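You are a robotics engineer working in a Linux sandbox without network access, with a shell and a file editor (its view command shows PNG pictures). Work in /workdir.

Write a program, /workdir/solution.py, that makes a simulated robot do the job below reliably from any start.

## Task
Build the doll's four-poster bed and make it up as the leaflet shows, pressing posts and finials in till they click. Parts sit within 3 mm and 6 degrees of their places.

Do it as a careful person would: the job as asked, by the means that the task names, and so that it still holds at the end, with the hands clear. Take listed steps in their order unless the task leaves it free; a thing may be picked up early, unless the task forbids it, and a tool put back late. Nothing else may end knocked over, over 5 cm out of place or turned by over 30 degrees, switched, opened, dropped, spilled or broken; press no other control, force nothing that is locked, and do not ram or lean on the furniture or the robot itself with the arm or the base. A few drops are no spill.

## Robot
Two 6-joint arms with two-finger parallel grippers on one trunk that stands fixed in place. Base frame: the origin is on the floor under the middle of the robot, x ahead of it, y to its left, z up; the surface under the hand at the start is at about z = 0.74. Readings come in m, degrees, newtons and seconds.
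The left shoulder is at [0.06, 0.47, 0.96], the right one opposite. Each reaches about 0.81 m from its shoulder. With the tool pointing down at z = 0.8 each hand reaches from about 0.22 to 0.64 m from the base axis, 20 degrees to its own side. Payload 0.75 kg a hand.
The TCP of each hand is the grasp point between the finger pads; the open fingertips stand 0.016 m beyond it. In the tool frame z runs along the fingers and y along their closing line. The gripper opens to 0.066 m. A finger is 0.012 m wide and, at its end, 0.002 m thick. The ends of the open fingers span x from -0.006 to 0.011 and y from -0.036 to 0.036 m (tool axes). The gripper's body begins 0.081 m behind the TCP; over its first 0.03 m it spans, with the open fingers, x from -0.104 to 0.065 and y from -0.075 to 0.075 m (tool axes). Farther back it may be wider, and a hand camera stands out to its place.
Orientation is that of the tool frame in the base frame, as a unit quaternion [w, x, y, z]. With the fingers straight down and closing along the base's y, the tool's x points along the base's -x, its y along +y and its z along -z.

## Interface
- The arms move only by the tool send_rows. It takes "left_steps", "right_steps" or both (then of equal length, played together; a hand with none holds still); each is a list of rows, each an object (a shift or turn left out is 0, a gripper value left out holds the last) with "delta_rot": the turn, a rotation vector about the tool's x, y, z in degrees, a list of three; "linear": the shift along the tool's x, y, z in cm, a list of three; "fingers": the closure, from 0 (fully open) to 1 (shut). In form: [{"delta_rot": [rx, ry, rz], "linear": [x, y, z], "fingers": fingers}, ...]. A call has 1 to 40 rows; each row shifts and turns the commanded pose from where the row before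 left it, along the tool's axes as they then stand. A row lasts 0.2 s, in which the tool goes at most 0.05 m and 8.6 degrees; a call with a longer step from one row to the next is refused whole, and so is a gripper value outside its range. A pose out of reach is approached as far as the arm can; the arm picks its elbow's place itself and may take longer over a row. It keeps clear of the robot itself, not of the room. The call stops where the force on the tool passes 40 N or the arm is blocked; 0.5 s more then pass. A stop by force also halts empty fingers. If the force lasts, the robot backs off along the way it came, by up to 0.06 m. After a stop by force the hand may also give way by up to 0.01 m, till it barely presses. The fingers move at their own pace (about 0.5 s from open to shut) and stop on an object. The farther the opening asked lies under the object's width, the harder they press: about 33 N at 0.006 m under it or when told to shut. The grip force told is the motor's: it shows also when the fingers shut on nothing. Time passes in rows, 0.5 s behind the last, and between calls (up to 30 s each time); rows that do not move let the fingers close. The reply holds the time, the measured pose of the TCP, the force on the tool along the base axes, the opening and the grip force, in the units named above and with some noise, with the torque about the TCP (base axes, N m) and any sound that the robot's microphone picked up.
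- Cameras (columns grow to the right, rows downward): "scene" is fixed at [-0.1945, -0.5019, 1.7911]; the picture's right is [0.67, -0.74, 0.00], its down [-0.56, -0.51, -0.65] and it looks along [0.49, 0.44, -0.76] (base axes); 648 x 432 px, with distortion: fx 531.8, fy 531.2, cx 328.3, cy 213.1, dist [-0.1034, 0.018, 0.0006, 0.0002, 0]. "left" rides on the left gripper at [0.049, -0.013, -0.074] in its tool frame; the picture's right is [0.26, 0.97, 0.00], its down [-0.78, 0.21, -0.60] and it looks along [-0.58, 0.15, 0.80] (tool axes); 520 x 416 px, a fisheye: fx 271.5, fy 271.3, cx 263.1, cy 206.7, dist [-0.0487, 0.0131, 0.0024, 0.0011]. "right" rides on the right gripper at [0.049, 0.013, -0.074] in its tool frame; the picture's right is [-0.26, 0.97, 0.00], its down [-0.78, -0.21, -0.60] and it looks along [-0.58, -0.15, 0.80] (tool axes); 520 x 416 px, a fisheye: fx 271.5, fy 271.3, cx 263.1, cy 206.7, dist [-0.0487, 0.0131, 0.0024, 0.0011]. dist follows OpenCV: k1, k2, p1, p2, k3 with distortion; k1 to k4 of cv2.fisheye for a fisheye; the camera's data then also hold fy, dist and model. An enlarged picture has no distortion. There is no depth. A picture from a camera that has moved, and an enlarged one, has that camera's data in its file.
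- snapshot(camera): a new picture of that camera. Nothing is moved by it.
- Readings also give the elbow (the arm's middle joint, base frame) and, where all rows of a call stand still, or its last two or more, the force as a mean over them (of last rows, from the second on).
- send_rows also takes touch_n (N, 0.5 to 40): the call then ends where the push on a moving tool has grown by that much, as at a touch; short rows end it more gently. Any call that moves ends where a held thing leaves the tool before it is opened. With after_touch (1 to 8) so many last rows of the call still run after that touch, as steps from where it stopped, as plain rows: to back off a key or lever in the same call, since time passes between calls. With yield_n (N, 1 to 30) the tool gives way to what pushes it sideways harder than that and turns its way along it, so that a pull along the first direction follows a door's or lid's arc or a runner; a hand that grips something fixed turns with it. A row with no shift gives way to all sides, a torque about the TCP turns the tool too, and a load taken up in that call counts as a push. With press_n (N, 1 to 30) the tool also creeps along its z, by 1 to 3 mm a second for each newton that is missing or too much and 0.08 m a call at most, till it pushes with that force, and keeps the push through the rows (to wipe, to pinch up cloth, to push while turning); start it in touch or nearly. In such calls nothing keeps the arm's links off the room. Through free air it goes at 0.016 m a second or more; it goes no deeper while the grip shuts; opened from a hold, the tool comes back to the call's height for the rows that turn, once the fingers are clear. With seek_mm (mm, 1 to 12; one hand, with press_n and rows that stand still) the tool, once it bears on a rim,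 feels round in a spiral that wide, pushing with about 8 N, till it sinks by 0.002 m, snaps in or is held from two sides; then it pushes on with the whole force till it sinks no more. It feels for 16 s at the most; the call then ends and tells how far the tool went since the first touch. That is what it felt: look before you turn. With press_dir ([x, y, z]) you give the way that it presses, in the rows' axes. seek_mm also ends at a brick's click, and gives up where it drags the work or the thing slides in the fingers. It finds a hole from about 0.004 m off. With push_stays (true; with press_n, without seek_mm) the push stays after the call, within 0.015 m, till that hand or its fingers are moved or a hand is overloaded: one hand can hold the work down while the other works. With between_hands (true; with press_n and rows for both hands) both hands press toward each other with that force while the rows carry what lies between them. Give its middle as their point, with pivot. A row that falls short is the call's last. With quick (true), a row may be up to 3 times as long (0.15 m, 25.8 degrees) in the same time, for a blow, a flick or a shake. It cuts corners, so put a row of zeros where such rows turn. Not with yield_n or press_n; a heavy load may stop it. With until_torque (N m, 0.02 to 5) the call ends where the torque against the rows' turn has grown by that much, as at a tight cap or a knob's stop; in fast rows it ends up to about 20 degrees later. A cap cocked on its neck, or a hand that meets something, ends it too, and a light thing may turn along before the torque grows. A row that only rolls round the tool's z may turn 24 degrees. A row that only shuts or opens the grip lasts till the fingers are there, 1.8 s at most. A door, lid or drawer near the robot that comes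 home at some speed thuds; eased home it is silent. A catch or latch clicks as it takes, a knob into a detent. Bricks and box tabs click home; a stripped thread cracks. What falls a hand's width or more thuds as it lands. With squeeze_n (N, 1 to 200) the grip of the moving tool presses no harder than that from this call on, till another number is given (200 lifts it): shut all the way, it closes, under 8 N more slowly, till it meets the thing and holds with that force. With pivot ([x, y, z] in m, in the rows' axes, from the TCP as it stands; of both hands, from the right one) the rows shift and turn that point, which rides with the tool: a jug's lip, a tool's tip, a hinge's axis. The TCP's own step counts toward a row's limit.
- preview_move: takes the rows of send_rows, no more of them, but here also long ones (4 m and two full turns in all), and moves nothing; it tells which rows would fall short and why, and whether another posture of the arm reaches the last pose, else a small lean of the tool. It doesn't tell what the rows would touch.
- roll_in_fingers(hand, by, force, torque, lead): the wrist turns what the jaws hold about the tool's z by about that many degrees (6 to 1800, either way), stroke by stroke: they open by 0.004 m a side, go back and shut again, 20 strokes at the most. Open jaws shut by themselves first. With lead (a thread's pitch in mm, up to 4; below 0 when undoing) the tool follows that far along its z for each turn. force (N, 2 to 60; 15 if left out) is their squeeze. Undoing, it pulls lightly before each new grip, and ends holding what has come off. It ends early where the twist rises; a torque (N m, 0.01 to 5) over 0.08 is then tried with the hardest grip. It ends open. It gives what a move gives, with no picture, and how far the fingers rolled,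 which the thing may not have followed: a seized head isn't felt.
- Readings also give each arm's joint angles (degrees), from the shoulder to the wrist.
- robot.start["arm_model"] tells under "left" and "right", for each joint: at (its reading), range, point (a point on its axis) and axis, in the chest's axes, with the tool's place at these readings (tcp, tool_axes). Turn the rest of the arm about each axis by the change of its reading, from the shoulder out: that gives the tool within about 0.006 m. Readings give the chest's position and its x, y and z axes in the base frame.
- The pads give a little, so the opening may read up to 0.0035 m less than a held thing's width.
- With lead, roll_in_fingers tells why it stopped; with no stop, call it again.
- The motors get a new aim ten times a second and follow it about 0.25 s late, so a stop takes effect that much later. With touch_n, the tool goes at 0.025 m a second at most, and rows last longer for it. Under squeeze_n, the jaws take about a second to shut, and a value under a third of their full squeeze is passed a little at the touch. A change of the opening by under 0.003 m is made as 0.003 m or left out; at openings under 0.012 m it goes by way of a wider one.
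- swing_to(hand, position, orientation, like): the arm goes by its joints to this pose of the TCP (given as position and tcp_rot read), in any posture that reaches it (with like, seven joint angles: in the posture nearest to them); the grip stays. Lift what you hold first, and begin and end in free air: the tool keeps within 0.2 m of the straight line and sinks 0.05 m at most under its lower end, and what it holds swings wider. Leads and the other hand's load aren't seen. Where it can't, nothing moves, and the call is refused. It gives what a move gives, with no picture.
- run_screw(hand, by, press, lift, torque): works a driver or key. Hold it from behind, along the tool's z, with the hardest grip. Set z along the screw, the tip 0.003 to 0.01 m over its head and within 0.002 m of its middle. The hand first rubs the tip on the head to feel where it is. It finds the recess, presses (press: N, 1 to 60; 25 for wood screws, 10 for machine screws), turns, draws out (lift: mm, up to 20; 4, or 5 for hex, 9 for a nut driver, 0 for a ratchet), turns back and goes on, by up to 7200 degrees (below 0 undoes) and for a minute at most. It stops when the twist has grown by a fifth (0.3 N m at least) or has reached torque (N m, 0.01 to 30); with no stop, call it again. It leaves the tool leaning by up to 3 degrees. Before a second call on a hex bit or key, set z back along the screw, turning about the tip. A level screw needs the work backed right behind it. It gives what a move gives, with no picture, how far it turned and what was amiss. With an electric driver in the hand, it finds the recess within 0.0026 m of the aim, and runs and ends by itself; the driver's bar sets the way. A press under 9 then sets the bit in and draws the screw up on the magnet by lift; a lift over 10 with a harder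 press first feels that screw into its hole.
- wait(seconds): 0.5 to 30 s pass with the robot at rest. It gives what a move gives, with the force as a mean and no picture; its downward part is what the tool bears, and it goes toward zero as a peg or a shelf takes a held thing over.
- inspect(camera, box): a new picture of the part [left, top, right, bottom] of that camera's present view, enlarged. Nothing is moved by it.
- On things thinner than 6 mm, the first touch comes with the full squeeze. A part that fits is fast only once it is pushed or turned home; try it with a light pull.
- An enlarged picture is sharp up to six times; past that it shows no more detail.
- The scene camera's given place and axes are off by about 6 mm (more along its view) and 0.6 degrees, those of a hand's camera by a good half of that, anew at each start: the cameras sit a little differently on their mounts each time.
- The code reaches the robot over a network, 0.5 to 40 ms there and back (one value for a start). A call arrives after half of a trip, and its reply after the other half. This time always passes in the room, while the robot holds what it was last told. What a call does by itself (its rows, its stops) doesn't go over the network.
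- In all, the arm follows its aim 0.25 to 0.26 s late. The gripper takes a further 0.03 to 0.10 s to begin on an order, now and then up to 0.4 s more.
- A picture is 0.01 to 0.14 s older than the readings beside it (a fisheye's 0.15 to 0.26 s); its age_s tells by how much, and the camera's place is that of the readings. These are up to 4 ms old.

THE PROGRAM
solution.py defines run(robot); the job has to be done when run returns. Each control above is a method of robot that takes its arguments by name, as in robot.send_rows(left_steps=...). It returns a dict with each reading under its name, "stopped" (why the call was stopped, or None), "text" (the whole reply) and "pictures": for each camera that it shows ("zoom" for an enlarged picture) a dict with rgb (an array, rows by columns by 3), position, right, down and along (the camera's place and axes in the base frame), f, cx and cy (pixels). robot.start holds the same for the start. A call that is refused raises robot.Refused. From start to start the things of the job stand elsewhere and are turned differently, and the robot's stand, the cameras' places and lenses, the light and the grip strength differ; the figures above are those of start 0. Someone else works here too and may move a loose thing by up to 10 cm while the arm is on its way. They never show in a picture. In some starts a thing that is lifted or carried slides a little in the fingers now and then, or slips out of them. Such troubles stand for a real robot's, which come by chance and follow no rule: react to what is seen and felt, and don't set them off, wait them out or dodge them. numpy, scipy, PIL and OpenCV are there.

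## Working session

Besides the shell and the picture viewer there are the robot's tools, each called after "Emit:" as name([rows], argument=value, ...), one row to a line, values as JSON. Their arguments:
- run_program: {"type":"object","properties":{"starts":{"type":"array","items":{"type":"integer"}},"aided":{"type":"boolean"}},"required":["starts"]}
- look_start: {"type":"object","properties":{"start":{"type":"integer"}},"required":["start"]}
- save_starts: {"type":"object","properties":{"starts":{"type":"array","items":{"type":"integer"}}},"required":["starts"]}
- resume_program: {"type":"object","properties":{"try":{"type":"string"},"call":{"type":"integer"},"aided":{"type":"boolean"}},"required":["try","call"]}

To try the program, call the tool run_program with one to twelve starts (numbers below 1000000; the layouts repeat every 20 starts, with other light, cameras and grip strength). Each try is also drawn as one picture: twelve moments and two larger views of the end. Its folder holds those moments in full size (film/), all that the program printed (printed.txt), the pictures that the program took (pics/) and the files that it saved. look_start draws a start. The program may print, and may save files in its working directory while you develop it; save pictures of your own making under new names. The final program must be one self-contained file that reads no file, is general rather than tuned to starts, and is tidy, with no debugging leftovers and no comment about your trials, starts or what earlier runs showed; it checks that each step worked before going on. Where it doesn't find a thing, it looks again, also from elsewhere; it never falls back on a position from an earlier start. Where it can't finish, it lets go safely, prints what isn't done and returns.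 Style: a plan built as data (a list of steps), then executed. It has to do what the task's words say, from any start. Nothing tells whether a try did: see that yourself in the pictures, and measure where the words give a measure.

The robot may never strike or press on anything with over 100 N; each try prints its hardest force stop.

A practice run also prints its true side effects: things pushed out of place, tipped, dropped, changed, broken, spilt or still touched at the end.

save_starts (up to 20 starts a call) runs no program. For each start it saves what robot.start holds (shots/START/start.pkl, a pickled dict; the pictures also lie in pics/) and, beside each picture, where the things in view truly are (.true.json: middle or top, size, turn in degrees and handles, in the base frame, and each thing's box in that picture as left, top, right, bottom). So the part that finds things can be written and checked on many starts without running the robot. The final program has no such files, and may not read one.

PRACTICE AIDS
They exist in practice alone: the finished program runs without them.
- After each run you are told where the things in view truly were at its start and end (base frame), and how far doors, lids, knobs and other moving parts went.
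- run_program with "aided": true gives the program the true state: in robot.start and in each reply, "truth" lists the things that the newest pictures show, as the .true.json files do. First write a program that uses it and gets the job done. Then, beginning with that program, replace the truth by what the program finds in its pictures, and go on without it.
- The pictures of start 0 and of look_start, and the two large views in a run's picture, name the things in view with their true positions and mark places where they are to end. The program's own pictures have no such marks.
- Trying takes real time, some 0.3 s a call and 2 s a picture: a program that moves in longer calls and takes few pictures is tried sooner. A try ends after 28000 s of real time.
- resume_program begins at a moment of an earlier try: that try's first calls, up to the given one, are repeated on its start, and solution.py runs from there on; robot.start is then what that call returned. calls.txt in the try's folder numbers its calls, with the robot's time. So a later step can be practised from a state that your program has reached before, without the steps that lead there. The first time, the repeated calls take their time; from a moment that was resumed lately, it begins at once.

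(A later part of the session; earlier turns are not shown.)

```bash
cd /workdir; cat src/h_room.py
```

```text
# ---------------------------------------------------------------- the two arms among the things
PARKED = np.radians([0, -25, 115, 0, 80, 0])
SURE = 0.85
UPPER_PICTURE, FINGER_PICTURE = (90, 0, 430, 250), (120, 90, 400, 330)


def travelled(hand, path):
    """How far the hand has gone at each point of a path of joint angles; turning counts too."""
    poses = np.array([tool_pose(hand, q) for q in path])
    steps = norm(np.diff(poses[:, :3, 3], axis=0)) + 0.09 * norm(np.diff(poses[:, :3, :3], axis=0).reshape(-1, 9))
    return np.r_[0, np.cumsum(steps)]


def paced(hand, corners, pace):
    """Joint angles along a path, each with its distance from the start and the end; pace gives the step from these."""
    fine = np.concatenate([np.linspace(a, b, 12) for a, b in zip(corners, corners[1:])])
    along, at, stops = travelled(hand, fine), 0, []
    while at < along[-1]:
        at = min(at + pace(at, along[-1] - at), along[-1])
        stops.append((np.array([np.interp(at, along, joint) for joint in fine.T]), at, along[-1] - at))
    return stops


def raised(hand, q, height):
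    """Joint angles that hold the hand higher, and a little nearer to the shoulder."""
    T = tool_pose(hand, q)
    lifted = joints_for(hand, shifted(T, height * (Z - 0.2 * unit(T[:3, 3] - SHOULDERS[hand]))))
    if slack(lifted) > 0 and np.abs(lifted - q).max() < 0.8:
        return lifted
    return np.clip(q + height * np.array([0, -2.3, 1, 0, 1, 0]), *LIMITS.T)


class Room:
    def __init__(self, robot):
        self.robot, self.parts = robot, []
        self.board, self.surround, self.bed = Body(board_solids()), Body(surround_solids()), Part("bed")
        self.bed.doubt = self.bed.unsure((0.2, 0.2, 0.02), (0.01, 0.01, 0.05))
        self.ground = Obstacles([Body(self.board.solids[:2] + self.surround.solids[:1])])
        self.arms = [Arm(robot, hand) for hand in HANDS]
        self.arms[0].other, self.arms[1].other = self.arms[::-1]

    def things(self, *without):
        """All that stands or lies about."""
        return [self.board, self.surround, self.bed, *(part for part in self.parts if not part.carried and part not in without)]

    def obstacles(self, part):
        """All that rises from the ground, but for this part."""
        return Obstacles([Body(self.board.solids[2:] + self.surround.solids[2:]), *self.things(part)[2:]])

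    def bodies(self):
        return [self.board, self.surround, self.bed, *self.parts, *self.arms[0].bodies, *self.arms[1].bodies]

    # ------------------------------------------------ moving
    def route(self, arm, goal):
        """Corners of a way to the goal that keeps clear of everything, the more so the farther from its ends."""
        tests = [(Obstacles(self.things()), 16 * MM), (Obstacles(arm.other.figure(arm.other.q)), 35 * MM)]
        ends = [[obstacles.clearance(arm.figure(q), most) - 1.5 * MM for q in (arm.q, goal)] for obstacles, most in tests]
        if ends[1][1] < 15 * MM:
            return None
        heights = sorted(itertools.product((0, 0.04, 0.08, 0.14, 0.22), repeat=2), key=sum)
        for (share, growth), (up, down) in itertools.product([(1, 0.15), (0.6, 0.04)], heights):
            corners = [arm.q, raised(arm.hand, arm.q, up), raised(arm.hand, goal, down), goal]
            stops = paced(arm.hand, corners, lambda gone, left: np.clip(0.5 * min(gone, left), 6 * MM, 22 * MM))
            if all(obstacles.clear(figure, share * min(most, first + growth * gone, last + growth * left))
                   for q, gone, left in sorted(stops, key=lambda stop: min(stop[1:])) for figure in [arm.figure(q)]
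                   for (obstacles, most), (first, last) in zip(tests, ends)):
                return corners
        return None

    def clearings(self, arm):
        """Chances to find a way: as things stand, and after the other arm, if it is free, and this one have been parked."""
        yield
        for mover in (arm.other, arm):
            if (mover is arm or not mover.held) and np.abs(mover.q - PARKED).max() > 0.1:
                corners = self.route(mover, PARKED)
                if corners:
                    self.drive(mover, corners)
                    yield

    def travel(self, arm, goal, then=()):
        """Take an arm to these joint angles; the other makes room for that, and for the postures that follow."""
        for _ in self.clearings(arm):
            other = Obstacles(arm.other.figure(arm.other.q))
            corners = all(other.clear(arm.figure(q), 25 * MM) for q in then) and self.route(arm, goal)
            if corners:
                return self.drive(arm, corners)
        raise Trouble(f"the {arm.hand} arm has no free way")

    def drive(self, arm, corners):
        stops = paced(arm.hand, corners, lambda gone, left: np.clip(0.5 * min(gone + 0.01, left), 8 * MM, 46 * MM))
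        arm.follow([q for q, _, _ in stops] or corners[-1:])

    def vantages(self, arm, point, distance, steep, marks=(), across=None, bearing=None):
        """Joint angles from which the arm's camera sees a point over its fingers, about so many degrees downward, best first.

        The marks should not be hidden; the sight should cross the direction `across`, and head along `bearing`.
        """
        sight = arm.camera.local[:3, :3] @ turn(X, 22) @ Z
        level = unit(np.cross(sight, X))
        to_tool = np.c_[sight, level, np.cross(sight, level)].T
        options = np.array(list(itertools.product(range(-180, 180, 15), steep + np.array([0, -10, 10, -20, -32]),
                                                  (0, -30, 30, -60, 60), distance * np.array([1, 1.2, 1.5]))))
        looks = Rotation.from_euler("ZYX", options[:, :3], degrees=True).as_matrix()
        eyes = point - options[:, 3:] * looks[:, :, 0]
        poses = np.tile(np.eye(4), (len(options), 1, 1))
        poses[:, :3, :3] = looks @ to_tool
        poses[:, :3, 3] = eyes - poses[:, :3, :3] @ arm.camera.local[:3, 3]
        q = arm.offsets.rough_joints(poses)
        cost = np.abs(options[:, 1] - steep) / 25 + 2 * (options[:, 3] / distance - 1) + 0.15 * norm(q - arm.q)
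        cost += 0.15 * np.abs(q[:, 3]) + 0.1 * np.abs(q[:, 5])
        if across is not None:
            cost += 2.5 * (unit(looks[:, :, 0] * [1, 1, 0]) @ unit(across)) ** 2
        if bearing is not None:
            cost += 1 - looks[:, :, 0] @ bearing
        usable = np.flatnonzero((slack(q) > 5) & (options[:, 1] > 12))
        hiders = [body for body in self.bodies() if not body.rides_on(arm.tool)]
        things, other = Obstacles(self.things()), Obstacles(arm.other.figure(arm.other.q))
        queue, hidden, given = [(cost[i], False, i) for i in usable], {}, []
        heapq.heapify(queue)
        while queue:
            total, final, i = heapq.heappop(queue)
            if not final:
                key = tuple(eyes[i].round(4))
                if len(marks) and key not in hidden:
                    hidden[key] = (cast(hiders, eyes[i], unit(marks - eyes[i]))[0] < norm(marks - eyes[i]) - 12 * MM).mean()
                heapq.heappush(queue, (total + 5 * hidden.get(key, 0), True, i))
            elif all(np.abs(q[i] - q[j]).max() > 0.5 for j in given):
                joints = arm.offsets.joints(poses[i])
                figure = arm.figure(joints)
                if slack(joints) > 2 and things.clear(figure, 25 * MM) and other.clear(figure, 35 * MM):
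                    given.append(i)
                    yield joints

    def aim_camera(self, arm, point, distance, steep, **wishes):
        for _ in self.clearings(arm):
            for goal in itertools.islice(self.vantages(arm, point, distance, steep, **wishes), 5):
                corners = self.route(arm, goal)
                if corners:
                    return self.drive(arm, corners)
        raise Trouble(f"the {arm.hand} camera cannot be brought to look there")

    # ------------------------------------------------ looking
    def take(self, arm, view):
        """Find the mat's tone in a new picture."""
        view.balance(self.bodies(), arm.mat_tone)
        if view.mat is None:
            raise Trouble(f"the {arm.hand} camera does not see the board")
        return view

    def locate(self, views, parts=(), reaches=CLOSELY):
        """Refine the poses of the bed, these parts and the arms whose cameras took the views; gives the counts of edges."""
        parts = [self.bed, *parts]
        arms = [arm for arm in self.arms if any(view.camera is arm.camera for view in views) or arm.held in parts]
        fitted = [self.board, *(part for part in self.parts if part.placed), *parts]
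        if len(arms) > 1:
            fitted += [tip for arm in arms for tip in arm.tips]
        unknowns = {**{arm.tool: arm.doubt() for arm in arms}, **{part: part.doubt for part in parts}}
        doubts, counts = fit(views, self.bodies(), fitted, unknowns, reaches)
        for arm in arms:
            arm.learn(doubts[arm.tool])
        for part in parts:
            part.doubt = doubts[part]
        self.shove(0.15)
        return counts

    def shove(self, mm):
        """Allow for the bed having slid by about so much."""
        self.bed.doubt = self.bed.doubt + self.bed.unsure((mm, mm, 0), (0, 0, 0.4 * mm))

    def look(self, arms, points, parts=(), reaches=CLOSELY):
        """Take a close-up of these points from each of the arms, and refine what it shows; gives the parts' merits."""
        arms[0].call(self.robot.wait, seconds=0.5)
        views = [arm.close_up(points) for arm in arms]
        counts = self.locate([self.take(arm, view) for arm, view in zip(arms, views)], parts, reaches)
        return [merit(views, self.bodies(), part, counts) for part in parts]

    def view_of(self, arm, point, distance, steep, **wishes):
        """Go and take a wide picture of a point, and find from it where the arm stands."""
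        self.aim_camera(arm, point, distance, steep, **wishes)
        view = self.take(arm, arm.picture(UPPER_PICTURE))
        self.locate([view], reaches=ROUGHLY[1:])
        return view

    def arm_for(self, point):
        return min(self.arms, key=lambda arm: norm(apply(arm.offsets.base, SHOULDERS[arm.hand]) - point))

    def scan(self, point, kinds, half=0.17, distance=0.3, **wishes):
        """Look round a point for parts of these kinds; each replaces the known one that it is, or the least sure one."""
        view = self.view_of(self.arm_for(point), point, distance, 75, **wishes)
        unsure = [part for part in self.parts if part.merit < SURE and part.kind in kinds]
        bodies = [body for body in self.bodies() if body not in unsure]
        overhead = Overhead(view, bodies, point, half)
        for kind in kinds:
            wanted = [part for part in unsure if part.kind == kind]
            for found in detect(view, overhead, bodies, kind, len(wanted)) if wanted else ():
                part = min(wanted, key=lambda part: (norm(part.centre - found.centre) > 12 * MM, part.merit))
                if found.merit > part.merit:
                    part.local, part.doubt, part.merit = found.local, found.doubt, found.merit
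                    wanted.remove(part)
                if found.merit > 0.45:
                    overhead.blank(found)

    def find_board(self, arm):
        """Look for the bed on its plate, and set the arm's idea of the board by it."""
        for x, y in [(0.55, 0), (0.55, 0.15 * arm.side), (0.42, 0)]:
            arm.offsets.base = frame([-x, -y, -0.75])
            arm.update()
            self.aim_camera(arm, np.zeros(3), 0.38, 70)
            view = arm.picture()
            view.balance([self.board, self.bed])
            if view.mat is None:
                continue
            arm.mat_tone = view.mat
            overhead = Overhead(view, [self.surround, *arm.bodies], np.zeros(3), 0.27)
            overhead.ground[:] = "mat"
            (score, pose), = overhead.search(self.bed.solids, np.eye(4), range(-18, 19, 4), 1)
            arm.offsets.base = inv(pose) @ arm.offsets.base
            arm.update()
            counts = fit([view], self.bodies(), [self.board, self.bed], {arm.tool: arm.doubt()}, ROUGHLY)[1]
            hits, total = np.sum(list(counts.values()), 0)
            if hits > max(100, 0.35 * total):
                return view
        raise Trouble("the board is not to be seen")

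    def calibrate(self, arm):
        """Learn how the camera sits on the hand, from the fingers at two openings, and where the hand is."""
        view = self.find_board(arm)
        seen, doubt = arm.camera.pose, spread(5, 0.35)
        for opening in (FULL_OPENING, 0.012):
            arm.grip(opening)
            fingers = self.take(arm, arm.picture(FINGER_PICTURE))
            doubt = fit([fingers], arm.bodies, arm.tips, {arm.camera: doubt}, ROUGHLY)[0][arm.camera] + spread(0.2, 0.01)
        arm.tool.local = seen @ inv(arm.camera.local)
        arm.learn(spread(1.5, 0.25))
        arm.grip(FULL_OPENING)
```

```bash
cd /workdir; cat src/i_plan.py src/j_work.py
```

```text
# ---------------------------------------------------------------- choosing grips and postures
Grips = collections.namedtuple("Grips", "poses widths costs")


def pinches(anchors, closing, width, tilts, depth=None, floor=None, leans=(0,), cost=0.0):
    """Grips at these points of a part (mm), closing along that axis and tilted from straight down about it.

    The fingertips reach `depth` past the point, or down to the height `floor`.
    """
    for anchor, tilt, lean, flip in itertools.product(anchors, tilts, leans, SIDES):
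        R = turn(closing, tilt) @ np.c_[np.cross(flip * closing, -Z), flip * closing, -Z] @ turn(X, lean)
        drop = 5 * abs(R[2, 0]) + width / 2 * abs(R[2, 1])
        past = depth if floor is None else min((anchor[2] - floor - drop) / -R[2, 2], 10)
        yield frame((anchor + past * R[:, 2]) * MM - R @ TIP, R), width * MM, cost + abs(lean) / 6 + abs(tilt) / 300


def grip_choices(kind):
    flat, steep = range(-50, 51, 10), range(-75, 76, 15)
    if kind == "trundle":
        for a in SIDES:
            yield from pinches([(x, 47.75 * a, 11) for x in (-5, 8, 20)], Y, 2.9, flat, floor=4)
        yield from pinches([(-37.3, 0, 9.3)], Y, 10, flat, floor=2)
    elif kind in PANEL_HOLDERS:
        top = SHAPES[kind][0].points[:, 2].max() / MM
        yield from pinches([(0, 0, top - 9)], X, 4, steep, depth=5)
        yield from pinches([(0, y, top - 12) for y in (-14, 14)], X, 4, steep, depth=4, cost=0.3)
        yield from pinches([(0, 0, top - 12)], Y, 53.6, range(-90, 91, 15), depth=1, cost=1.5)
    elif kind == "mattress":
        for y in (0, -15, 15, -30, 30):
            yield from pinches([(0, y, 12)], X, 56, flat, floor=7, leans=(0, -5, 5), cost=abs(y) / 40)
    elif kind == "quilt":
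        for y in (0, -12, 12, -24, 24):
            yield from pinches([(0, y, 4.5)], X, 56, flat, floor=0.8, cost=abs(y) / 40)
    elif kind == "pillow":
        yield from pinches([(0, 0, 6)], X, 44, flat, floor=1.2, leans=(0, -5, 5))
        yield from pinches([(0, 0, 6)], Y, 26, flat, floor=1.2, leans=(0, -8, 8))
    elif kind == "canopy":
        yield from pinches([(x, 0, 10) for x in (-12, 0, 12)], Y, 5.8, range(-60, 61, 10), floor=2)
        for a in SIDES:
            yield from pinches([(36 * a, y, 10) for y in (-45, -20, 20, 45)], X, 3.8, flat, floor=2, cost=0.8)
            yield from pinches([(x, 68 * a, 10) for x in (-10, 10)], Y, 3.8, flat, floor=2, cost=1.2)
    elif kind == "post":
        for depth, cost in ((8, 0), (3, 0.6)):
            yield from pinches([(0, 0, z) for z in (88, 74)], Y, 10, range(-50, -101, -10), depth, cost=cost)
    else:
        for depth in (5, 3.5, 2, 1):
            yield from pinches([(0, 0, 17.5)], Y, 11.8, range(-20, -101, -10), depth, cost=(5 - depth) / 4)


@functools.cache
def grips_for(kind):
    return Grips(*map(np.array, zip(*grip_choices(kind))))


@functools.cache
def grip_fits(kind, number):
    """Whether the hand keeps off the part itself, but for the pads."""
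    grips, part = grips_for(kind), Obstacles([Body(SHAPES[kind])])
    figure = hand_figure("left", grips.poses[number], grips.widths[number] + 4 * MM)
    return part.clear(figure[:2], 0.6 * MM) and part.clear(figure[2:], 5 * MM)


def alike(kind, pose):
    """The poses that a part cannot be told from, as far as they matter for gripping it."""
    if kind in ("post", "finial"):
        if abs(pose[2, 2]) > 0.9:
            spins = range(0, 360, 15)
        else:
            spins = np.degrees(np.arctan2(-pose[2, 1], -pose[2, 0])) + np.array([0, -12, 12])
    else:
        spins = [0] if kind == "trundle" else [0, 180]
    return [pose @ frame(R=turn(Z, spin)) for spin in spins]


def posture_cost(q):
    """How awkward these joint angles are; infinite where they leave no room for corrections."""
    room = np.degrees(np.minimum(q - LIMITS[:, 0], LIMITS[:, 1] - q))
    cost = (np.maximum(1 - room / 22, 0) ** 2).sum(-1) * 2.5 + 0.15 * np.abs(q[..., 3]) + 0.04 * np.abs(q[..., 5])
    return np.where(slack(q) > 4, cost, np.inf)


class Stations:
    """The hand's poses for each pose of a part and each grip, with their costs; these are checked only on demand."""

    def __init__(self, room, arm, part, poses, costs, grips):
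        self.arm, self.poses, self.widths = arm, np.array(poses), grips.widths
        self.tools = self.poses[:, None] @ grips.poses
        q = arm.offsets.rough_joints(self.tools) - arm.offsets.joint_errors(arm.q)
        self.cost = np.reshape(costs, (-1, 1)) + posture_cost(q) + np.maximum(-self.tools[..., 2, 0] - 0.2, 0)
        palm = np.concatenate([solid.points for solid in palm_solids(arm.hand)])
        self.cost[(self.tools[..., 2, :3] @ palm.T).min(-1) + self.tools[..., 2, 3] < TABLE_Z * MM] = np.inf
        self.checked = np.zeros(self.cost.shape, bool)
        self.ground, self.others = room.ground, room.obstacles(part)

    def check(self, i, n):
        self.checked[i, n] = True
        self.cost[i, n] += crowding(self.arm, self.tools[i, n], self.widths[n], self.ground, self.others)


def spaced(width):
    """How far to open for a part of this width."""
    return min(width + 11 * MM, FULL_OPENING)


def crowding(arm, T, width, ground, others):
    """A cost for how near the hand, shut on the part or open, comes to things at this pose and on its ways there and away."""
    figure = hand_figure(arm.hand, T, spaced(width))
    if not (ground.clear(figure[:2], 0.2 * MM) and ground.clear(figure[2:], 4 * MM)):
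        return np.inf
    least = 6 * MM
    for shift, opening in [(0 * Z, spaced(width)), (0 * Z, width), (0.025 * Z, width),
                           (-0.018 * T[:3, 2], spaced(width)), (-STAND_OFF * T[:3, 2], spaced(width))]:
        q = arm.offsets.joints(shifted(T, shift))
        figure = hand_figure(arm.hand, shifted(T, shift), opening)
        least = others.clearance(figure[:2], least, 0.5 * MM)
        if least < 0.5 * MM or slack(q) < 1:
            return np.inf
        least = others.clearance(figure[2:] + arm.limbs(q), least + 3 * MM, 3.5 * MM) - 3 * MM
    return np.inf if least < 0.5 * MM else 1.2 * (1 - least / (6 * MM)) ** 2


STAND_OFF = 35 * MM
Transfer = collections.namedtuple("Transfer", "cost arm width start take goal leave")


def cheapest(part, pairs, grips, limit):
    """The best way to carry a part between the stations of one of these pairs, if it costs under the limit."""
    usable = grips.costs.copy()
    for _ in range(1500):
        totals = np.array([usable + a.cost.min(0) + b.cost.min(0) for a, b in pairs])
        k, n = np.unravel_index(totals.argmin(), totals.shape)
        if not totals[k, n] < limit:
            break
        (a, b), (i, j) = pairs[k], (stations.cost[:, n].argmin() for stations in pairs[k])
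        if not grip_fits(part.kind, n):
            usable[n] = np.inf
        elif not b.checked[j, n]:
            b.check(j, n)
        elif not a.checked[i, n]:
            a.check(i, n)
        else:
            return Transfer(totals[k, n], a.arm, grips.widths[n], a.poses[i], a.tools[i, n], b.poses[j], b.tools[j, n])
    return None


def transfer(room, part, starts, goals, limit=np.inf):
    """The best way to carry a part from one of these (pose, cost) to one of those."""
    grips = grips_for(part.kind)
    pairs = [[Stations(room, arm, part, *zip(*ends), grips) for ends in (starts, goals)] for arm in room.arms]
    return cheapest(part, pairs, grips, limit)


def lay_bys(room, part):
    """Poses on the bare mat, clear of everything, where a part can be put down to take it anew."""
    rest, others, found = KINDS[part.kind].rests[0], room.obstacles(part), []
    for x, y in itertools.product(np.arange(-0.12, 0.13, 0.04), np.arange(-0.32, 0.33, 0.04)):
        for yaw in range(0, 360, 30):
            pose = frame([x, y, 0], turn(Z, yaw)) @ shifted(rest, -apply(rest, part.middle) * [1, 1, 0])
            corners = apply(pose, part.corners)
            low, high = corners.min(0), corners.max(0)
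            apart = (np.abs(others.centres - (low + high) / 2) - others.halves - (high - low) / 2)[:, :2].max(1).min()
            if apart > 10 * MM and (np.abs(corners[:, :2]) < BOARD_HALF - 15 * MM).all():
                found.append((pose, max(1 - apart / (30 * MM), 0)))
    return found


def cheapest_each(room, part, poses, others):
    """For each of many poses, roughly what it costs to carry a part between there and one of the others."""
    grips = grips_for(part.kind)
    return np.min([(Stations(room, arm, part, poses, np.zeros(len(poses)), grips).cost + grips.costs
                    + Stations(room, arm, part, *zip(*others), grips).cost.min(0)).min(1) for arm in room.arms], 0)


def plan(room, part, goals):
    """How to take a part: for one of the goals (pose, cost), or else for a lay-by from which it gets there."""
    starts = [(pose, 0) for pose in alike(part.kind, part.pose)]
    direct = transfer(room, part, starts, goals)
    if direct and direct.cost < 4:
        return direct, True
    poses, costs = map(np.array, zip(*lay_bys(room, part)))
    costs = costs + cheapest_each(room, part, poses, starts)
    for _ in range(8):
        onward = transfer(room, part, list(zip(poses, costs)), goals, direct.cost if direct else np.inf)
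        if onward is None:
            break
        first = transfer(room, part, starts, [(onward.start, 0)])
        if first:
            return first, False
        costs[norm((poses - onward.start).reshape(len(poses), -1)) < 0.07] = np.inf
    if direct is None:
        raise Trouble(f"no grip brings the {part.kind} to its place")
    return direct, True


# ---------------------------------------------------------------- taking and leaving parts
AWAY = frame([0, 0, -1])
TILES = [np.array([x, y * side, 0]) for side in (1, -1) for x, y in [(0.09, 0.12), (-0.1, 0.1), (-0.1, 0.32), (0.09, 0.32)]]
LOOSE = ("trundle", "canopy", "quilt", "mattress", "pillow", "finial")
SOFT, GENTLY, FIRMLY = ("mattress", "quilt", "pillow"), 6, 200
SEEN, GLIMPSED = 0.35, 0.15


def at(x, y, z, yaw=0):
    return frame(np.array([x, y, z]) * MM, turn(Z, yaw))


def levelled(part):
    """The part's pose, laid as it would rest on the mat."""
    rest = KINDS[part.kind].rests[0]
    axis = 0 if abs(rest[2, 2]) > 0.5 else 2
    yaw = np.degrees(np.arctan2(part.pose[1, axis], part.pose[0, axis]))
    return frame(part.centre * [1, 1, 0], turn(Z, yaw)) @ shifted(rest, -apply(rest, part.middle) * [1, 1, 0])


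class Hands(Room):
    def survey(self):
        """Get to know the arms and the cameras, and look over the whole board."""
        for arm in self.arms:
            arm.offsets.base = frame([-0.5, 0, -0.75])
            arm.update()
            arm.take_command()
            arm.follow([PARKED])
        self.parts = [Part("post", at(x, y, 0)) for x, y in POST_HOLDERS]
        self.parts += [Part(kind, at(x, y, 0)) for kind, (x, y) in PANEL_HOLDERS.items()]
        for part in self.parts:
            part.merit = 1
        self.parts += [Part(kind, AWAY) for kind in LOOSE + ("finial",) * 3]
        for arm in self.arms:
            self.calibrate(arm)
            for tile in TILES:
                if tile[1] * arm.side > 0:
                    self.scan(tile, LOOSE)
            self.travel(arm, PARKED)

    def examine(self, part):
        """Look at a part that lies or stands free, from two sides, and find just how it lies."""
        arm, centre, marks, views = self.arm_for(part.centre), part.centre, part.marks, []
        for _ in range(2):
            across = (centre - views[0].origin) * [1, 1, 0] * 2 if views else None
            self.view_of(arm, centre, 0.16 + 0.7 * norm(marks - centre).max(), 48, marks=marks, across=across)
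            views.append(self.take(arm, arm.close_up(marks, 25)).held_still())
        starts = [(part.pose, (3, 3, 1), 3, 1)]
        if centre[2] < 12 * MM:
            starts += ways_to_lie(part, levelled(part), views[0].origin)[-4:]
        best_fit(views, self.things(), part, starts, (2, 1.2, 0.6, 0.3))
        part.doubt = part.doubt + part.unsure(0.7, 0.5)
        note("examined", float(part.merit), part)

    def find(self, part):
        """Make sure of a part: where it was last seen, else round there, else all over the board and from other sides."""
        last = [part.centre * [1, 1, 0]] if part.merit else []
        spots = [(spot, bearing) for bearing in (None, Y, -Y) for spot in last + sorted(TILES, key=lambda tile: norm(tile - part.centre))]
        while True:
            if part.merit:
                self.examine(part)
                if part.merit > SEEN:
                    return
                part.local, part.merit = AWAY, 0
            if not spots:
                raise Trouble(f"the {part.kind} is nowhere to be seen")
            spot, bearing = spots.pop(0)
            self.scan(spot, [part.kind], bearing=bearing)

    def take_up(self, part, way):
        arm, grip = way.arm, inv(way.start) @ way.take
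        part.local = way.start
        arm.grip(spaced(way.width))
        self.travel(arm, arm.offsets.joints(way.take @ frame(-STAND_OFF * Z)), [arm.offsets.joints(way.take)])
        around = apply(way.take, PADS) + 0.03 * np.r_[np.eye(3), -np.eye(3)]
        for back, marks in ((14 * MM, np.r_[around, part.marks]), (0, around)):
            seen, = self.look([arm], marks, [part])
            note("seen", seen, part)
            if seen < GLIMPSED:
                raise Trouble(f"the {part.kind} is no longer where it was")
            arm.move(part.pose @ grip @ frame(-back * Z))
        miss = arm.settle(part.pose @ grip, TIP, 0.02, 1.0 * MM, tries=3)
        arm.grip(0, GENTLY if part.kind in SOFT else FIRMLY)
        note("gripped", miss, arm.opening, way.width)
        if not -5 * MM < arm.opening - way.width < 3 * MM:
            raise Trouble(f"the {part.kind} is not in the fingers")
        part.local, part.parent, arm.held = inv(arm.pose) @ part.pose, arm.tool, part
        part.local = shifted(part.local, -apply(part.local @ grip, PADS)[1] * Y)
        arm.move(shifted(arm.pose, 25 * MM * Z), free=False)
        self.look_in_hand([arm], part.marks)

    def look_in_hand(self, arms, marks):
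        """See how the part lies in the first arm's fingers, where it may have slid."""
        part = arms[0].held
        part.doubt = part.unsure((1.5, 0.4, 1.5), (3, 6, 1.5))
        seen, = self.look(arms, marks, [part], ROUGHLY[1:])
        note("in hand", seen, part, self.bed)
        if seen < GLIMPSED:
            raise Trouble(f"the {part.kind} has slid in the fingers")

    def hover(self, arm, pose, then):
        """Carry the held part to this pose, on its way to that one."""
        tool = inv(arm.held.local)
        self.travel(arm, arm.offsets.joints(pose @ tool), [arm.offsets.joints(then @ tool)])

    def bring(self, arm, pose, step=4 * MM):
        """Move the held part straight to this pose; it may touch things on the way."""
        arm.move(pose @ inv(arm.held.local), step, free=False)
        note("brought", fmt(gap(pose, arm.held.pose)), force(arm))

    def watch(self, arm, marks, across=None):
        """Bring the other arm's camera to see these points from another side."""
        centre = marks.mean(0)
        across = (centre - arm.camera.pose[:3, 3]) * [1, 1, 0] if across is None else across
        self.view_of(arm.other, centre, 0.16 + 0.7 * norm(marks - centre).max(), 35, marks=marks, across=across)

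    def let_go(self, arm):
        part = arm.held
        part.local, part.parent, arm.held = part.pose, None, None
        arm.grip(min(arm.opening + 9 * MM, FULL_OPENING))
        part.doubt = part.unsure(2, 3)

    def back_off(self, arm):
        arm.move(arm.pose @ frame(-STAND_OFF * Z), free=False)

    def set_down(self, arm, pose):
        self.hover(arm, shifted(pose, 15 * MM * Z), pose)
        self.look_in_hand([arm], arm.held.marks)
        self.bring(arm, shifted(pose, -0.5 * MM * Z))
        self.let_go(arm)
        self.back_off(arm)

    def fetch(self, part, place):
        """Take up a part so that it can go to this place on the bed; gives the arm and the pose that it is to take there."""
        for _ in range(3):
            self.find(part)
            way, final = plan(self, part, endings(part.kind, self.bed.pose @ place))
            note("plan", way.arm.hand, float(way.cost), final, round(angle(way.take[:3, 2], -Z)), round(angle(way.leave[:3, 2], -Z)))
            ending = inv(self.bed.pose) @ way.goal
            self.take_up(part, way)
            if final:
                return way.arm, ending
            self.set_down(way.arm, way.goal)
        raise Trouble(f"the {part.kind} cannot be taken the right way")


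def endings(kind, place):
    """The poses in which a part may be left at its place, with their costs; a soft one may still lean on its near edge."""
    if kind not in SOFT:
        return [(pose, 0) for pose in alike(kind, place)]
    edge = apply(place, SHAPES[kind][0].points[:, 0].min() * X)
    return [(frame(edge + MM * Z, turn(place[:3, 1], -tilt)) @ shifted(pose, -edge), tilt / 10)
            for pose in alike(kind, place) for tilt in range(0, 21, 4)]
```

```bash
cd /workdir; cat src/k_job.py; cat dev/rec.py dev/x4.py dev/at.py dev/env.py dev/dry.py dev/plantest.py; cat /tmp/sub.py
```

```text
# ---------------------------------------------------------------- the job
class Job(Hands):
    def on_bed(self, place, above=0.0):
        return shifted(self.bed.pose @ place, above * Z)

    def align(self, arm, place, above, marks, size, within):
        """Hold the part's origin so far above its place, as both cameras see it; a turn counts as the shift at this size."""
        part, weights = arm.held, np.array([1, 1, 0.4, size, size, size])
        for _ in range(4):
            arm.settle(self.on_bed(place, above) @ inv(part.local), part.local[:3, 3], size, 0.7 * within)
            before = inv(self.bed.pose) @ part.pose
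            part.doubt = part.doubt + part.unsure(0.3, 0.5)
            seen, = self.look([arm, arm.other], marks, [part])
            after = inv(self.bed.pose) @ part.pose
            note("align", seen, fmt(gap(self.on_bed(place, above), part.pose)), "changed", fmt(gap(before, after)), part, self.bed)
            if norm(weights * gap(before, after)) < within:
                return

    def approach(self, arm, place, above, marks):
        """Carry the held part to a little over its place, and have the other camera look on."""
        self.hover(arm, self.on_bed(place, above + 12 * MM), self.on_bed(place))
        self.watch(arm, marks)
        self.look_in_hand([arm, arm.other], np.r_[marks, marks + 12 * MM * Z])

    def enter(self, arm, place, depth, marks, size, within):
        """Lower the held part into an opening that is so deep, lifting and aiming anew where it lands on the rim."""
        part = arm.held
        self.approach(arm, place, depth, marks)
        self.bring(arm, self.on_bed(place, depth + 3 * MM))
        for attempt in range(10):
            if attempt % 2 == 0:
                self.align(arm, place, depth + 2 * MM, marks, size, within)
            miss = arm.settle(self.on_bed(place, depth + 1.5 * MM) @ inv(part.local), part.local[:3, 3], size, within)
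            note("settled", miss, fmt(gap(self.on_bed(place, depth), part.pose)))
            self.bring(arm, self.on_bed(place, depth - 5.5 * MM), 2 * MM)
            self.shove(0.5)
            if (part.pose[2, 3] - self.on_bed(place, depth)[2, 3]) < -3 * MM:
                part.doubt = part.doubt + part.unsure(1, 2)
                seen, = self.look([arm, arm.other], marks, [part])
                note("entered?", seen, fmt(gap(self.on_bed(place, depth), part.pose)), part, self.bed)
                if (part.pose[2, 3] - self.on_bed(place, depth)[2, 3]) < -2.5 * MM:
                    return
            self.bring(arm, self.on_bed(place, depth + 2.5 * MM))
        raise Trouble(f"the {part.kind} does not go in")

    def seat(self, arm, place):
        """Take a part that has entered straight on down."""
        part = arm.held
        self.bring(arm, shifted(part.pose, (self.on_bed(place)[2, 3] - part.pose[2, 3] - 1.5 * MM) * Z), 3 * MM)

    def slide_in(self, arm, place):
        """Put the trundle on the plate before the bed, and push it under with the fingertips."""
        part, before, begun = arm.held, shifted(place, -74 * MM * X), shifted(place, -56 * MM * X)
        self.hover(arm, self.on_bed(before, 12 * MM), self.on_bed(place))
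        self.look_in_hand([arm], np.r_[part.marks, apply(self.on_bed(place), part.corners)])
        self.bring(arm, self.on_bed(before, 3 * MM))
        arm.settle(self.on_bed(before, 2.5 * MM) @ inv(part.local), part.local[:3, 3], 0.05, 1.2 * MM, 3)
        self.bring(arm, self.on_bed(begun, 0.5 * MM))
        self.let_go(arm)
        arm.grip(0.04)
        stance = inv(self.on_bed(place)) @ shifted(arm.pose, self.on_bed(place)[:3, 3] - part.pose[:3, 3] + 4 * MM * Z)
        tips = apply(stance, np.concatenate([apply(tip.local, tip.solids[0].wire) for tip in arm.tips]))
        front = part.solids[0].points
        stance = shifted(stance, (front[:, 0].min() - tips[tips[:, 2] < front[:, 2].max(), 0].max()) * X)
        for short in (56, 25, 5, 0):
            stop = shifted(place, -short * MM * X)
            arm.move(self.on_bed(stop) @ stance, 5 * MM, free=False)
            part.local, part.doubt = self.on_bed(stop), part.unsure((2, 2, 0.1), (0.1, 0.1, 2))
            self.shove(1)
            seen, = self.look([arm], part.marks, [part], ROUGHLY[2:])
            note("pushed", short, seen, fmt(gap(self.on_bed(stop) @ stance, arm.pose)), fmt(gap(self.on_bed(stop), part.pose)), part, self.bed)
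            stance = shifted(stance, (inv(part.pose) @ arm.pose)[0, 3] * X - stance[0, 3] * X) if short == 5 else stance
        self.back_off(arm)

    def slot_in(self, arm, place):
        marks = apply(self.on_bed(place), np.array([(0, 30 * a, z) for a in SIDES for z in (11, 30)]) * MM)
        self.enter(arm, place, SLOT_Z * MM - place[2, 3], marks, 0.027, 0.45 * MM)
        self.seat(arm, place)
        arm.relax()
        self.let_go(arm)
        self.back_off(arm)

    def lay_on(self, arm, place):
        part, marks = arm.held, Part(arm.held.kind, self.on_bed(place)).marks
        above = 10 * MM if part.kind == "mattress" else 3 * MM
        self.approach(arm, place, above, marks)
        self.align(arm, place, above, marks, 0.03, 1.0 * MM)
        arm.settle(self.on_bed(place, above) @ inv(part.local), part.local[:3, 3], 0.03, 0.8 * MM)
        self.bring(arm, self.on_bed(place))
        self.let_go(arm)
        self.back_off(arm)

    def press_in(self, arm, place):
        part = arm.held
        depth = SPIGOTS[part.kind]
        marks = apply(self.on_bed(place), np.array([(9 * a, 9 * b, z) for a in SIDES for b in SIDES for z in (depth / MM, 35)]) * MM)
        self.enter(arm, place, depth, marks, 0.015, 0.7 * MM)
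        arm.clicked = False
        self.seat(arm, place)
        seated = shifted(arm.pose, (self.on_bed(place)[2, 3] - part.pose[2, 3]) * Z)
        point = part.local[:3, 3]
        if part.kind == "post":
            self.let_go(arm)
            tips = TIP + np.outer(SIDES, 4.9 * MM * X)
            point = tips[apply(arm.pose, tips)[:, 2].argmin()] - 1.5 * MM * Z
            seated = shifted(arm.pose, apply(self.on_bed(place), 109.5 * MM * Z) - apply(arm.pose, point))
            arm.move(shifted(seated, 4 * MM * Z), free=False)
            miss = arm.settle(shifted(seated, 3.5 * MM * Z), point, 0.015, 0.8 * MM)
            arm.grip(0)
            note("capped", miss, arm.opening, *self.look([arm, arm.other], part.marks, [part]), part)
        for newtons in (6, 10, 13, 16, 19, 23, 28, 34):
            if not arm.clicked:
                arm.press(seated, point, -newtons * Z)
                note("pressed", newtons, fmt(gap(seated, arm.pose)), force(arm), arm.opening, part)
        arm.relax()
        if arm.held:
            self.let_go(arm)
        else:
            arm.grip(0.02)
        self.back_off(arm)
        if not arm.clicked:
            raise Trouble(f"the {part.kind} did not click")

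    def fit_over(self, arm, place):
        marks = apply(self.on_bed(place), np.array([(x - BED_X, y, z) for x, y in SOCKETS for z in (-5, 25)]) * MM)
        self.enter(arm, place, 8 * MM, marks, 0.07, 0.9 * MM)
        self.seat(arm, place)
        arm.relax()
        self.let_go(arm)
        self.back_off(arm)

    def misfit(self, part, place):
        """How far a part is from its place, in mm and degrees."""
        goal = self.on_bed(place)
        turned_by = min(np.degrees(norm(gap(pose, part.pose)[3:])) for pose in alike(part.kind, goal))
        if part.kind in SPIGOTS:
            turned_by = angle(part.pose[:3, 2], goal[:3, 2])
        return norm(part.centre - apply(goal, part.middle)) / MM, turned_by

    def check(self, arm, part, place):
        """Make sure that a part which was let go sits in its place."""
        self.shove(1)
        part.local = min(alike(part.kind, self.on_bed(place)), key=lambda pose: norm(gap(pose, part.pose)[3:]))
        part.doubt = part.unsure(2, 3)
        seen, = self.look([arm, arm.other], part.marks, [part], ROUGHLY[2:])
        off, turned_by = self.misfit(part, place)
        note("check", seen, round(off, 1), round(turned_by, 1), part, self.bed)
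        if seen < GLIMPSED or off > 2.3 or turned_by > 4.5:
            raise Trouble(f"the {part.kind} does not sit right")
        seen = inv(self.bed.pose) @ part.pose
        part.local = min(alike(part.kind, place), key=lambda pose: norm(gap(pose, seen)[3:]))
        if part.kind in LOOSE[:1] + SOFT:
            part.local = nudged(part.local, gap(part.local, seen) * [1, 1, 0, 0, 0, 1])
        part.parent, part.placed, part.merit = self.bed, True, 1

    def do(self, step):
        part = max((part for part in self.parts if part.kind == step.kind and not part.placed), key=lambda part: part.merit)
        arm, ending = self.fetch(part, step.place)
        step.how(self, arm, ending)
        self.check(arm, part, step.place)


SPIGOTS = {"post": 11.5 * MM, "finial": 7.2 * MM}
Step = collections.namedtuple("Step", "kind place how")
PLAN = [
    Step("trundle", at(63.4, 0, FLOOR_Z), Job.slide_in),
    Step("headboard", at(BED_X, 68, 38, 90), Job.slot_in),
    Step("footboard", at(BED_X, -68, 38, 90), Job.slot_in),
    Step("mattress", at(BED_X, 0, DECK_Z), Job.lay_on),
    Step("pillow", at(BED_X, 44.3, 57), Job.lay_on),
    Step("quilt", at(BED_X, -16.3, 57), Job.lay_on),
    *(Step("post", at(x, y, 38.5), Job.press_in) for x, y in SOCKETS),
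    Step("canopy", at(BED_X, 0, 148), Job.fit_over),
    *(Step("finial", at(x, y, 157.8), Job.press_in) for x, y in SOCKETS),
]
# dev only: records every call and reply
import pickle,time
np.set_printoptions(precision=2,suppress=True,linewidth=200)
class Recorder:
    def __init__(s,robot):
        s.robot=robot; s.start=robot.start; s.Refused=robot.Refused; s.f=open('calls.pkl','wb'); s.n=0; s.truth=robot.start.get('truth'); s.time=0; s.last=robot.start
        pickle.dump(('start',{},robot.start),s.f)
    def __getattr__(s,name):
        def call(**k):
            try: r=getattr(s.robot,name)(**k)
            except s.Refused as e: pickle.dump((name,k,str(e)),s.f); s.f.flush(); print('REFUSED',name,e); raise
            s.n+=1; pickle.dump((name,k,r),s.f); s.f.flush()
            if r.get('truth'): s.truth=r['truth']
            if 'time' in r: s.time=r['time']; s.last=r
            extra=[l for l in r['text'].split('\n') if not l.startswith(('time','left_','right_','chest','left joints','right joints'))]
            if extra and name not in('snapshot','inspect'): print(f'  [{s.n} {s.time}]',' | '.join(extra)[:200])
            return r
        return call
def fmt(g): return f'{(g[:3]*1e3).round(1)} {np.degrees(g[3:]).round(2)}'
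KINDNAME={'bed frame':'bed','linen trundle':'trundle','striped mattress':'mattress','patchwork quilt':'quilt','bed pillow':'pillow','canopy frame':'canopy','brass finial':'finial','bed post':'post','headboard':'headboard','footboard':'footboard'}
DEV={}
def vs_truth(part):
    tr=DEV['robot'].truth or []
    b=[t for t in tr if 'grey' in t['name']]
    if b: DEV['O']=np.array([*b[0]['centre'][:2],.749])
    L=[t for t in tr if KINDNAME.get(t['name'])==part.kind]; R=part.pose[:3,:3]
    s=f"{part.kind}@{(part.centre*1e3).round(1)} yaw{np.degrees(np.arctan2(R[1,0],R[0,0])):.1f} tilt{angle(R[:,2],Z):.1f}"
    if L and 'O' in DEV:
        t=min(L,key=lambda t:norm(np.array(t['centre'])-DEV['O']-part.centre))
        s+=f" (true {((np.array(t['centre'])-DEV['O'])*1e3).round().astype(int)} {t['yaw']+90:.0f} {t['tilt']})"
    return s
def note(*a):
    print(f"[{DEV['robot'].n+DEV.get('n0',0)} {DEV['robot'].time:.0f}]",*(vs_truth(x) if isinstance(x,Part) else (f'{x*1e3:.1f}mm' if abs(x)<.07 else f'{x:.2f}') if isinstance(x,float) else x for x in a),flush=True)
def dump(R,tag,**extra):
    n=DEV['robot'].n+DEV.get('n0',0)
    D=dict(n=n,extra=extra,tag=tag,key=[DEV['robot'].last[h+'_position'] for h in HANDS],t=DEV['robot'].time,O=DEV.get('O'),arms=[dict(o=dict(a.offsets.__dict__),l=dict(a.lead.__dict__),cam=a.camera.local,tone=a.mat_tone,aim=a.aim,held=R.parts.index(a.held) if a.held else None) for a in R.arms],
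      bed=(R.bed.local,R.bed.doubt),parts=[{k:v for k,v in p.__dict__.items() if k not in('parent','solids','corners','middle')} for p in R.parts],start=DEV['start'])
    pickle.dump(D,open(f'state_{tag}.pkl','wb')); print('DUMP',tag,'call',n,flush=True)
def begin(robot,cls,state=None):
    robot=DEV['robot']=Recorder(robot); DEV['start']=robot.start
    import glob
    if robot.start['time']==0: DEV['R']=cls(robot); return DEV['R']
    key=[robot.start[h+'_position'] for h in HANDS]
    if not state:
        L=[(norm(np.ravel(pickle.load(open(f,'rb')).get('key',9))-np.ravel(key))+abs(pickle.load(open(f,'rb')).get('t',-9)-robot.start['time']),f) for f in sorted(glob.glob('/workdir/runs/*/state_*.pkl'))[-200:]]
        state=min(L)[1]; print('resuming',state,round(min(L)[0],3))
    D=pickle.load(open(state,'rb')); now=robot.start; DEV['start']=robot.start=D['start']; DEV['n0']=D['n']; DEV['tag']=D.get('tag'); DEV['extra']=D.get('extra')
    if D['O'] is not None: DEV['O']=D['O']
    R=cls(robot); R.parts=[Part(d['kind']) for d in D['parts']]
    for p,d in zip(R.parts,D['parts']): p.__dict__.update(d); p.parent=R.bed if p.placed else None
    for p in R.parts:
        if p.placed and p.kind=='trundle': p.local=at(63.4,0,17.6)
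    if 'bed' in D: R.bed.local,R.bed.doubt=D['bed']
    DEV['R']=R
    for a,d in zip(R.arms,D['arms']):
        a.offsets.__dict__.update(d['o']); a.lead.__dict__.update(d['l']); a.camera.local=d['cam']; a.mat_tone=d['tone']; a.aim=d['aim']
        if d['held'] is not None: a.held=R.parts[d['held']]; a.held.parent=a.tool
    R.arms[0].call(robot.wait,seconds=.5)
    return R
def sketch(views,bodies,fitted):
    if 'robot' not in DEV or not DEV.get('draw',True): return
    ims=[]
    for v in views:
        im=v.rgb.astype(np.uint8).copy(); P,u,n,m,o=outline(v,bodies,fitted,7)
        if len(P):
            off,s=find_edges(v,u,n,m,4)
            for j,x in enumerate(u): cv2.circle(im,tuple((x*16).astype(int)),14,(0,255,0) if abs(off[j])<1.6 and s[j]>.12 else (255,0,255),-1,cv2.LINE_AA,4)
        ims.append(cv2.resize(im,(520,520)))
    cv2.imwrite(f"fit_{DEV['robot'].n+DEV.get('n0',0):04d}.jpg",np.hstack(ims)[...,::-1])
_fit,_best_fit=fit,best_fit
def fit(views,bodies,fitted,unknowns,reaches):
    r=_fit(views,bodies,fitted,unknowns,reaches)
    if len(unknowns)>2: sketch(views,bodies,fitted)
    return r
def best_fit(views,bodies,part,starts,reaches):
    _best_fit(views,bodies,part,starts,reaches)
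    if reaches!=(1.5,1,.6,.35): sketch(views,[b for b in bodies if b is not part]+[part],[part])
def force(a): return np.round(DEV['robot'].last[a.hand+'_ft_force'],1)
STOP=int('__STOP__') if '__STOP__'.isdigit() else 99
def run(robot):
    R=begin(robot,Job)
    if not R.parts: R.survey(); dump(R,'survey')
    done=sum(p.placed for p in R.parts)
    for k,step in enumerate(PLAN):
        if done<=k<STOP: R.do(step); dump(R,f'{k+1:02d}_{step.kind}')
# offline: room state of a dump, with both arms at the readings of a later call.  usage: exec(open('dev/at.py').read()); R=room_at(run,tag,call)
exec(open('/workdir/dev/env.py').read())
def room_at(run,tag,call=None,src=None):
    D=pickle.load(open(f'/workdir/runs/{src or run}/state_{tag}.pkl','rb'))
    class F: start=D['start']
    R=Job(F); R.parts=[Part(d['kind']) for d in D['parts']]
    for p,d in zip(R.parts,D['parts']): p.__dict__.update(d); p.parent=R.bed if p.placed else None
    if 'bed' in D: R.bed.local,R.bed.doubt=D['bed']
    L=calls(run); n0=int(round(first_call(run)))
    for a,d in zip(R.arms,D['arms']):
        a.offsets.__dict__.update(d['o']); a.lead.__dict__.update(d['l']); a.camera.local=d['cam']; a.mat_tone=d['tone']; a.aim=d['aim']
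        k=(call or D['n'])-n0
        while 'left_position' not in L[k][2]: k-=1
        a.read(L[k][2])
    R.L,R.n0=L,n0
    return R
def first_call(run): return len(open(f'/workdir/runs/{run}/calls.txt').read().strip().split('\n'))-(len(calls(run))-1)
import pickle,sys,json,glob,time,os
for f in sorted(glob.glob('/workdir/src/[a-z]_*.py')): exec(compile(open(f).read(),f,'exec'))
np.set_printoptions(precision=4,suppress=True,linewidth=200)
sys.path.insert(0,'/workdir/dev')
from mont import mont
def truth(start):
    T={}
    for c in ['scene','left','right']:
        for t in json.load(open(f'/workdir/shots/{start%20}/pics/000_{c}.true.json'))['things']: T[(t['name'],tuple(t['centre']))]=t
    tr=list(T.values()); b=[t for t in tr if 'grey' in t['name']][0]['centre']
    return tr,np.array([b[0],b[1],0.749])
def readpose(p,O=0): return frame(p['position']-O,Rotation.from_matrix(np.c_[p['right'],p['down'],p['along']]).as_matrix())
def draw(v,bodies,fitted,k=1.5,reach=3):
    im=cv2.resize(v.rgb.astype(np.uint8),None,fx=k,fy=k,interpolation=cv2.INTER_CUBIC)
    P,u,n,m,o=outline(v,bodies,fitted,4)
    if not len(P): return im
    off,s=find_edges(v,u,n,m,reach)
    for j,x in enumerate(u): cv2.circle(im,tuple(((x+0.5)*k*16-8).astype(int)),12,(0,255,0) if abs(off[j])<1.2 and s[j]>.12 else (255,0,255),-1,cv2.LINE_AA,4)
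    return im
def calls(run):
    f=open(f'/workdir/runs/{run}/calls.pkl' if '/' not in run else run+'/calls.pkl','rb'); L=[]
    while True:
        try: L.append(pickle.load(f))
        except EOFError: return L
def pics(run): return [(k,n,a,next(iter(r['pictures'].values()))) for k,(n,a,r) in enumerate(calls(run)) if n in('snapshot','inspect') and isinstance(r,dict)]
KIND={'linen trundle':'trundle','striped mattress':'mattress','patchwork quilt':'quilt','bed pillow':'pillow','canopy frame':'canopy','brass finial':'finial','bed post':'post','headboard':'headboard','footboard':'footboard'}
LYING=frame([0,0,.0059],turn(Y,90))
def middle_of(kind): P=np.concatenate([s.points for s in SHAPES[kind]]); return (P.min(0)+P.max(0))/2
def survey(run):
    out=[]
    for d in pickle.load(open(f'/workdir/runs/{run}/survey.pkl','rb')):
        v=View(dict(rgb=d['rgb'],f=d['f'][0],fy=d['f'][1],cx=d['c'][0],cy=d['c'][1]),Body(local=d['cam'])); v.rgb=d['rgb'].astype(np.float32); v.mat=d['mat']
        out.append((v,d['centre'],hand_figure(d['hand'],d['T'],.066)))
    return out
def examined(kind):
    out=[]
    for f in sorted(glob.glob('/workdir/runs/*/examined.pkl')):
        for k,pose,vs,txt in pickle.load(open(f,'rb')):
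            if k==kind:
                V=[]
                for d in vs:
                    v=View(dict(rgb=d['rgb'],f=d['f'][0],fy=d['f'][1],cx=d['c'][0],cy=d['c'][1]),Body(local=d['cam'])); v.rgb=d['rgb']; v.mat=d['mat']; V.append(v)
                out.append((pose,V,txt))
    return out
# replays recorded replies through solution.py (arguments are ignored)
import sys,pickle,os,numpy as np
def calls(run):
    f=open(f'/workdir/runs/{run}/calls.pkl','rb'); L=[]
    while True:
        try: L.append(pickle.load(f))
        except EOFError: return L
class End(BaseException): pass
class Replay:
    class Refused(Exception): pass
    def __init__(s,run): s.L=calls(run); s.start=s.L[0][2]; s.i=0
    def __getattr__(s,name):
        def call(**k):
            s.i+=1
            if s.i>=len(s.L): raise End('end of record')
            n,a,r=s.L[s.i]
            if n!=name or a.get('camera')!=k.get('camera'): raise End(f'call {s.i}: {name} but recorded {n}')
            if isinstance(r,str): raise s.Refused(r)
            return r
        return call
if __name__=='__main__':
    os.makedirs('/tmp/dry',exist_ok=True); os.chdir('/tmp/dry'); G={'__name__':'sol'}; exec(compile(open('/workdir/solution.py').read(),'solution.py','exec'),G)
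    try: G['run'](Replay(sys.argv[1]))
    except End as e: print(e)
exec(open('/workdir/dev/env.py').read())
class Fake:
    def __init__(s,start): s.start=pickle.load(open(f'/workdir/shots/{start}/start.pkl','rb'))
def true_part(t,O):
    k=KIND[t['name']]; p=Part(k); c=np.array(t['centre'])-O
    R=turn(Z,t['yaw']+90)
    if k=='finial': R=turn(Z,t['yaw'])@turn(Y,90)
    p.local=frame(c-R@p.middle,R)
    if k!='finial' or c[2]>0.004: p.local[2,3]-=apply(p.local,p.corners)[:,2].min()
    else: p.local[2,3]-=apply(p.local,p.corners)[:,2].min()+.009
    return p
def room_for(start):
    R=Room(Fake(start)); tr,O=truth(start)
    for a in R.arms: a.offsets.base=frame(-O); a.q=PARKED; a.update()
    R.parts=[true_part(t,O) for t in tr if t['name'] in KIND]
    return R
def at(x,y,z,yaw=0): return frame(np.array([x,y,z])*MM,turn(Z,yaw))
def goals(kind,G):
    L=[(g,0) for g in alike(kind,G)]
    if kind in('mattress','quilt','pillow'):
        e=apply(G,[-.028 if kind!='pillow' else -.022,0,0])
        L=[(frame(e+MM*Z,turn(Y,-t))@frame(-e)@g,t/10) for g,_ in L for t in(0,4,8,12,16,20)]
    return L
STEPS=[('trundle',at(-8,0,17.6)),('headboard',at(75,68,37,90)),('footboard',at(75,-68,37,90)),('mattress',at(75,0,40.5)),('pillow',at(75,44.3,57)),('quilt',at(75,-16.3,57))]+[('post',at(x,y,38.5)) for x,y in SOCKETS]+[('canopy',at(75,0,148))]+[('finial',at(x,y,157.8)) for x,y in SOCKETS]
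def test(start):
    R=room_for(start); s=f'{start}: '; T0=time.time()
    for kind,G in STEPS:
        ps=[p for p in R.parts if p.kind==kind and not p.placed]
        if not ps: s+=' ?'+kind[:3]; continue
        p=min(ps,key=lambda p:norm(p.centre-G[:3,3])); s+=' |'+kind[:3]
        try:
            for _ in range(3):
                t,final=plan(R,p,goals(kind,G)); p.local=t.goal
                s+=f' {t.arm.hand[0]}{t.cost:.1f}'+(f'^{angle(t.goal[:3,2],Z):.0f}' if final and angle(t.goal[:3,2],Z)>1 else '')
                if final: s+=f'({angle(t.leave[:3,2],-Z):.0f})'; break
        except Trouble as e: s+=' FAIL'
        p.local=G if kind!='trundle' else at(63.4,0,17.6); p.placed=True
    print(s,round(time.time()-T0),flush=True)
if __name__=='__main__':
    import multiprocessing as mp
    with mp.Pool(2) as P: P.map(test,[int(a) for a in sys.argv[1:]] or range(20),1)
def sub(f,a,b,n=1):
    f='/workdir/'+f; s=open(f).read(); assert s.count(a)>=1,(f,a); open(f,'w').write(s.replace(a,b) if n==0 else s.replace(a,b,n))
def cut(f,a,b,new):
    f='/workdir/'+f; s=open(f).read(); i=s.index(a); j=s.index(b,i) if b else len(s); open(f,'w').write(s[:i]+new+s[j:])
```

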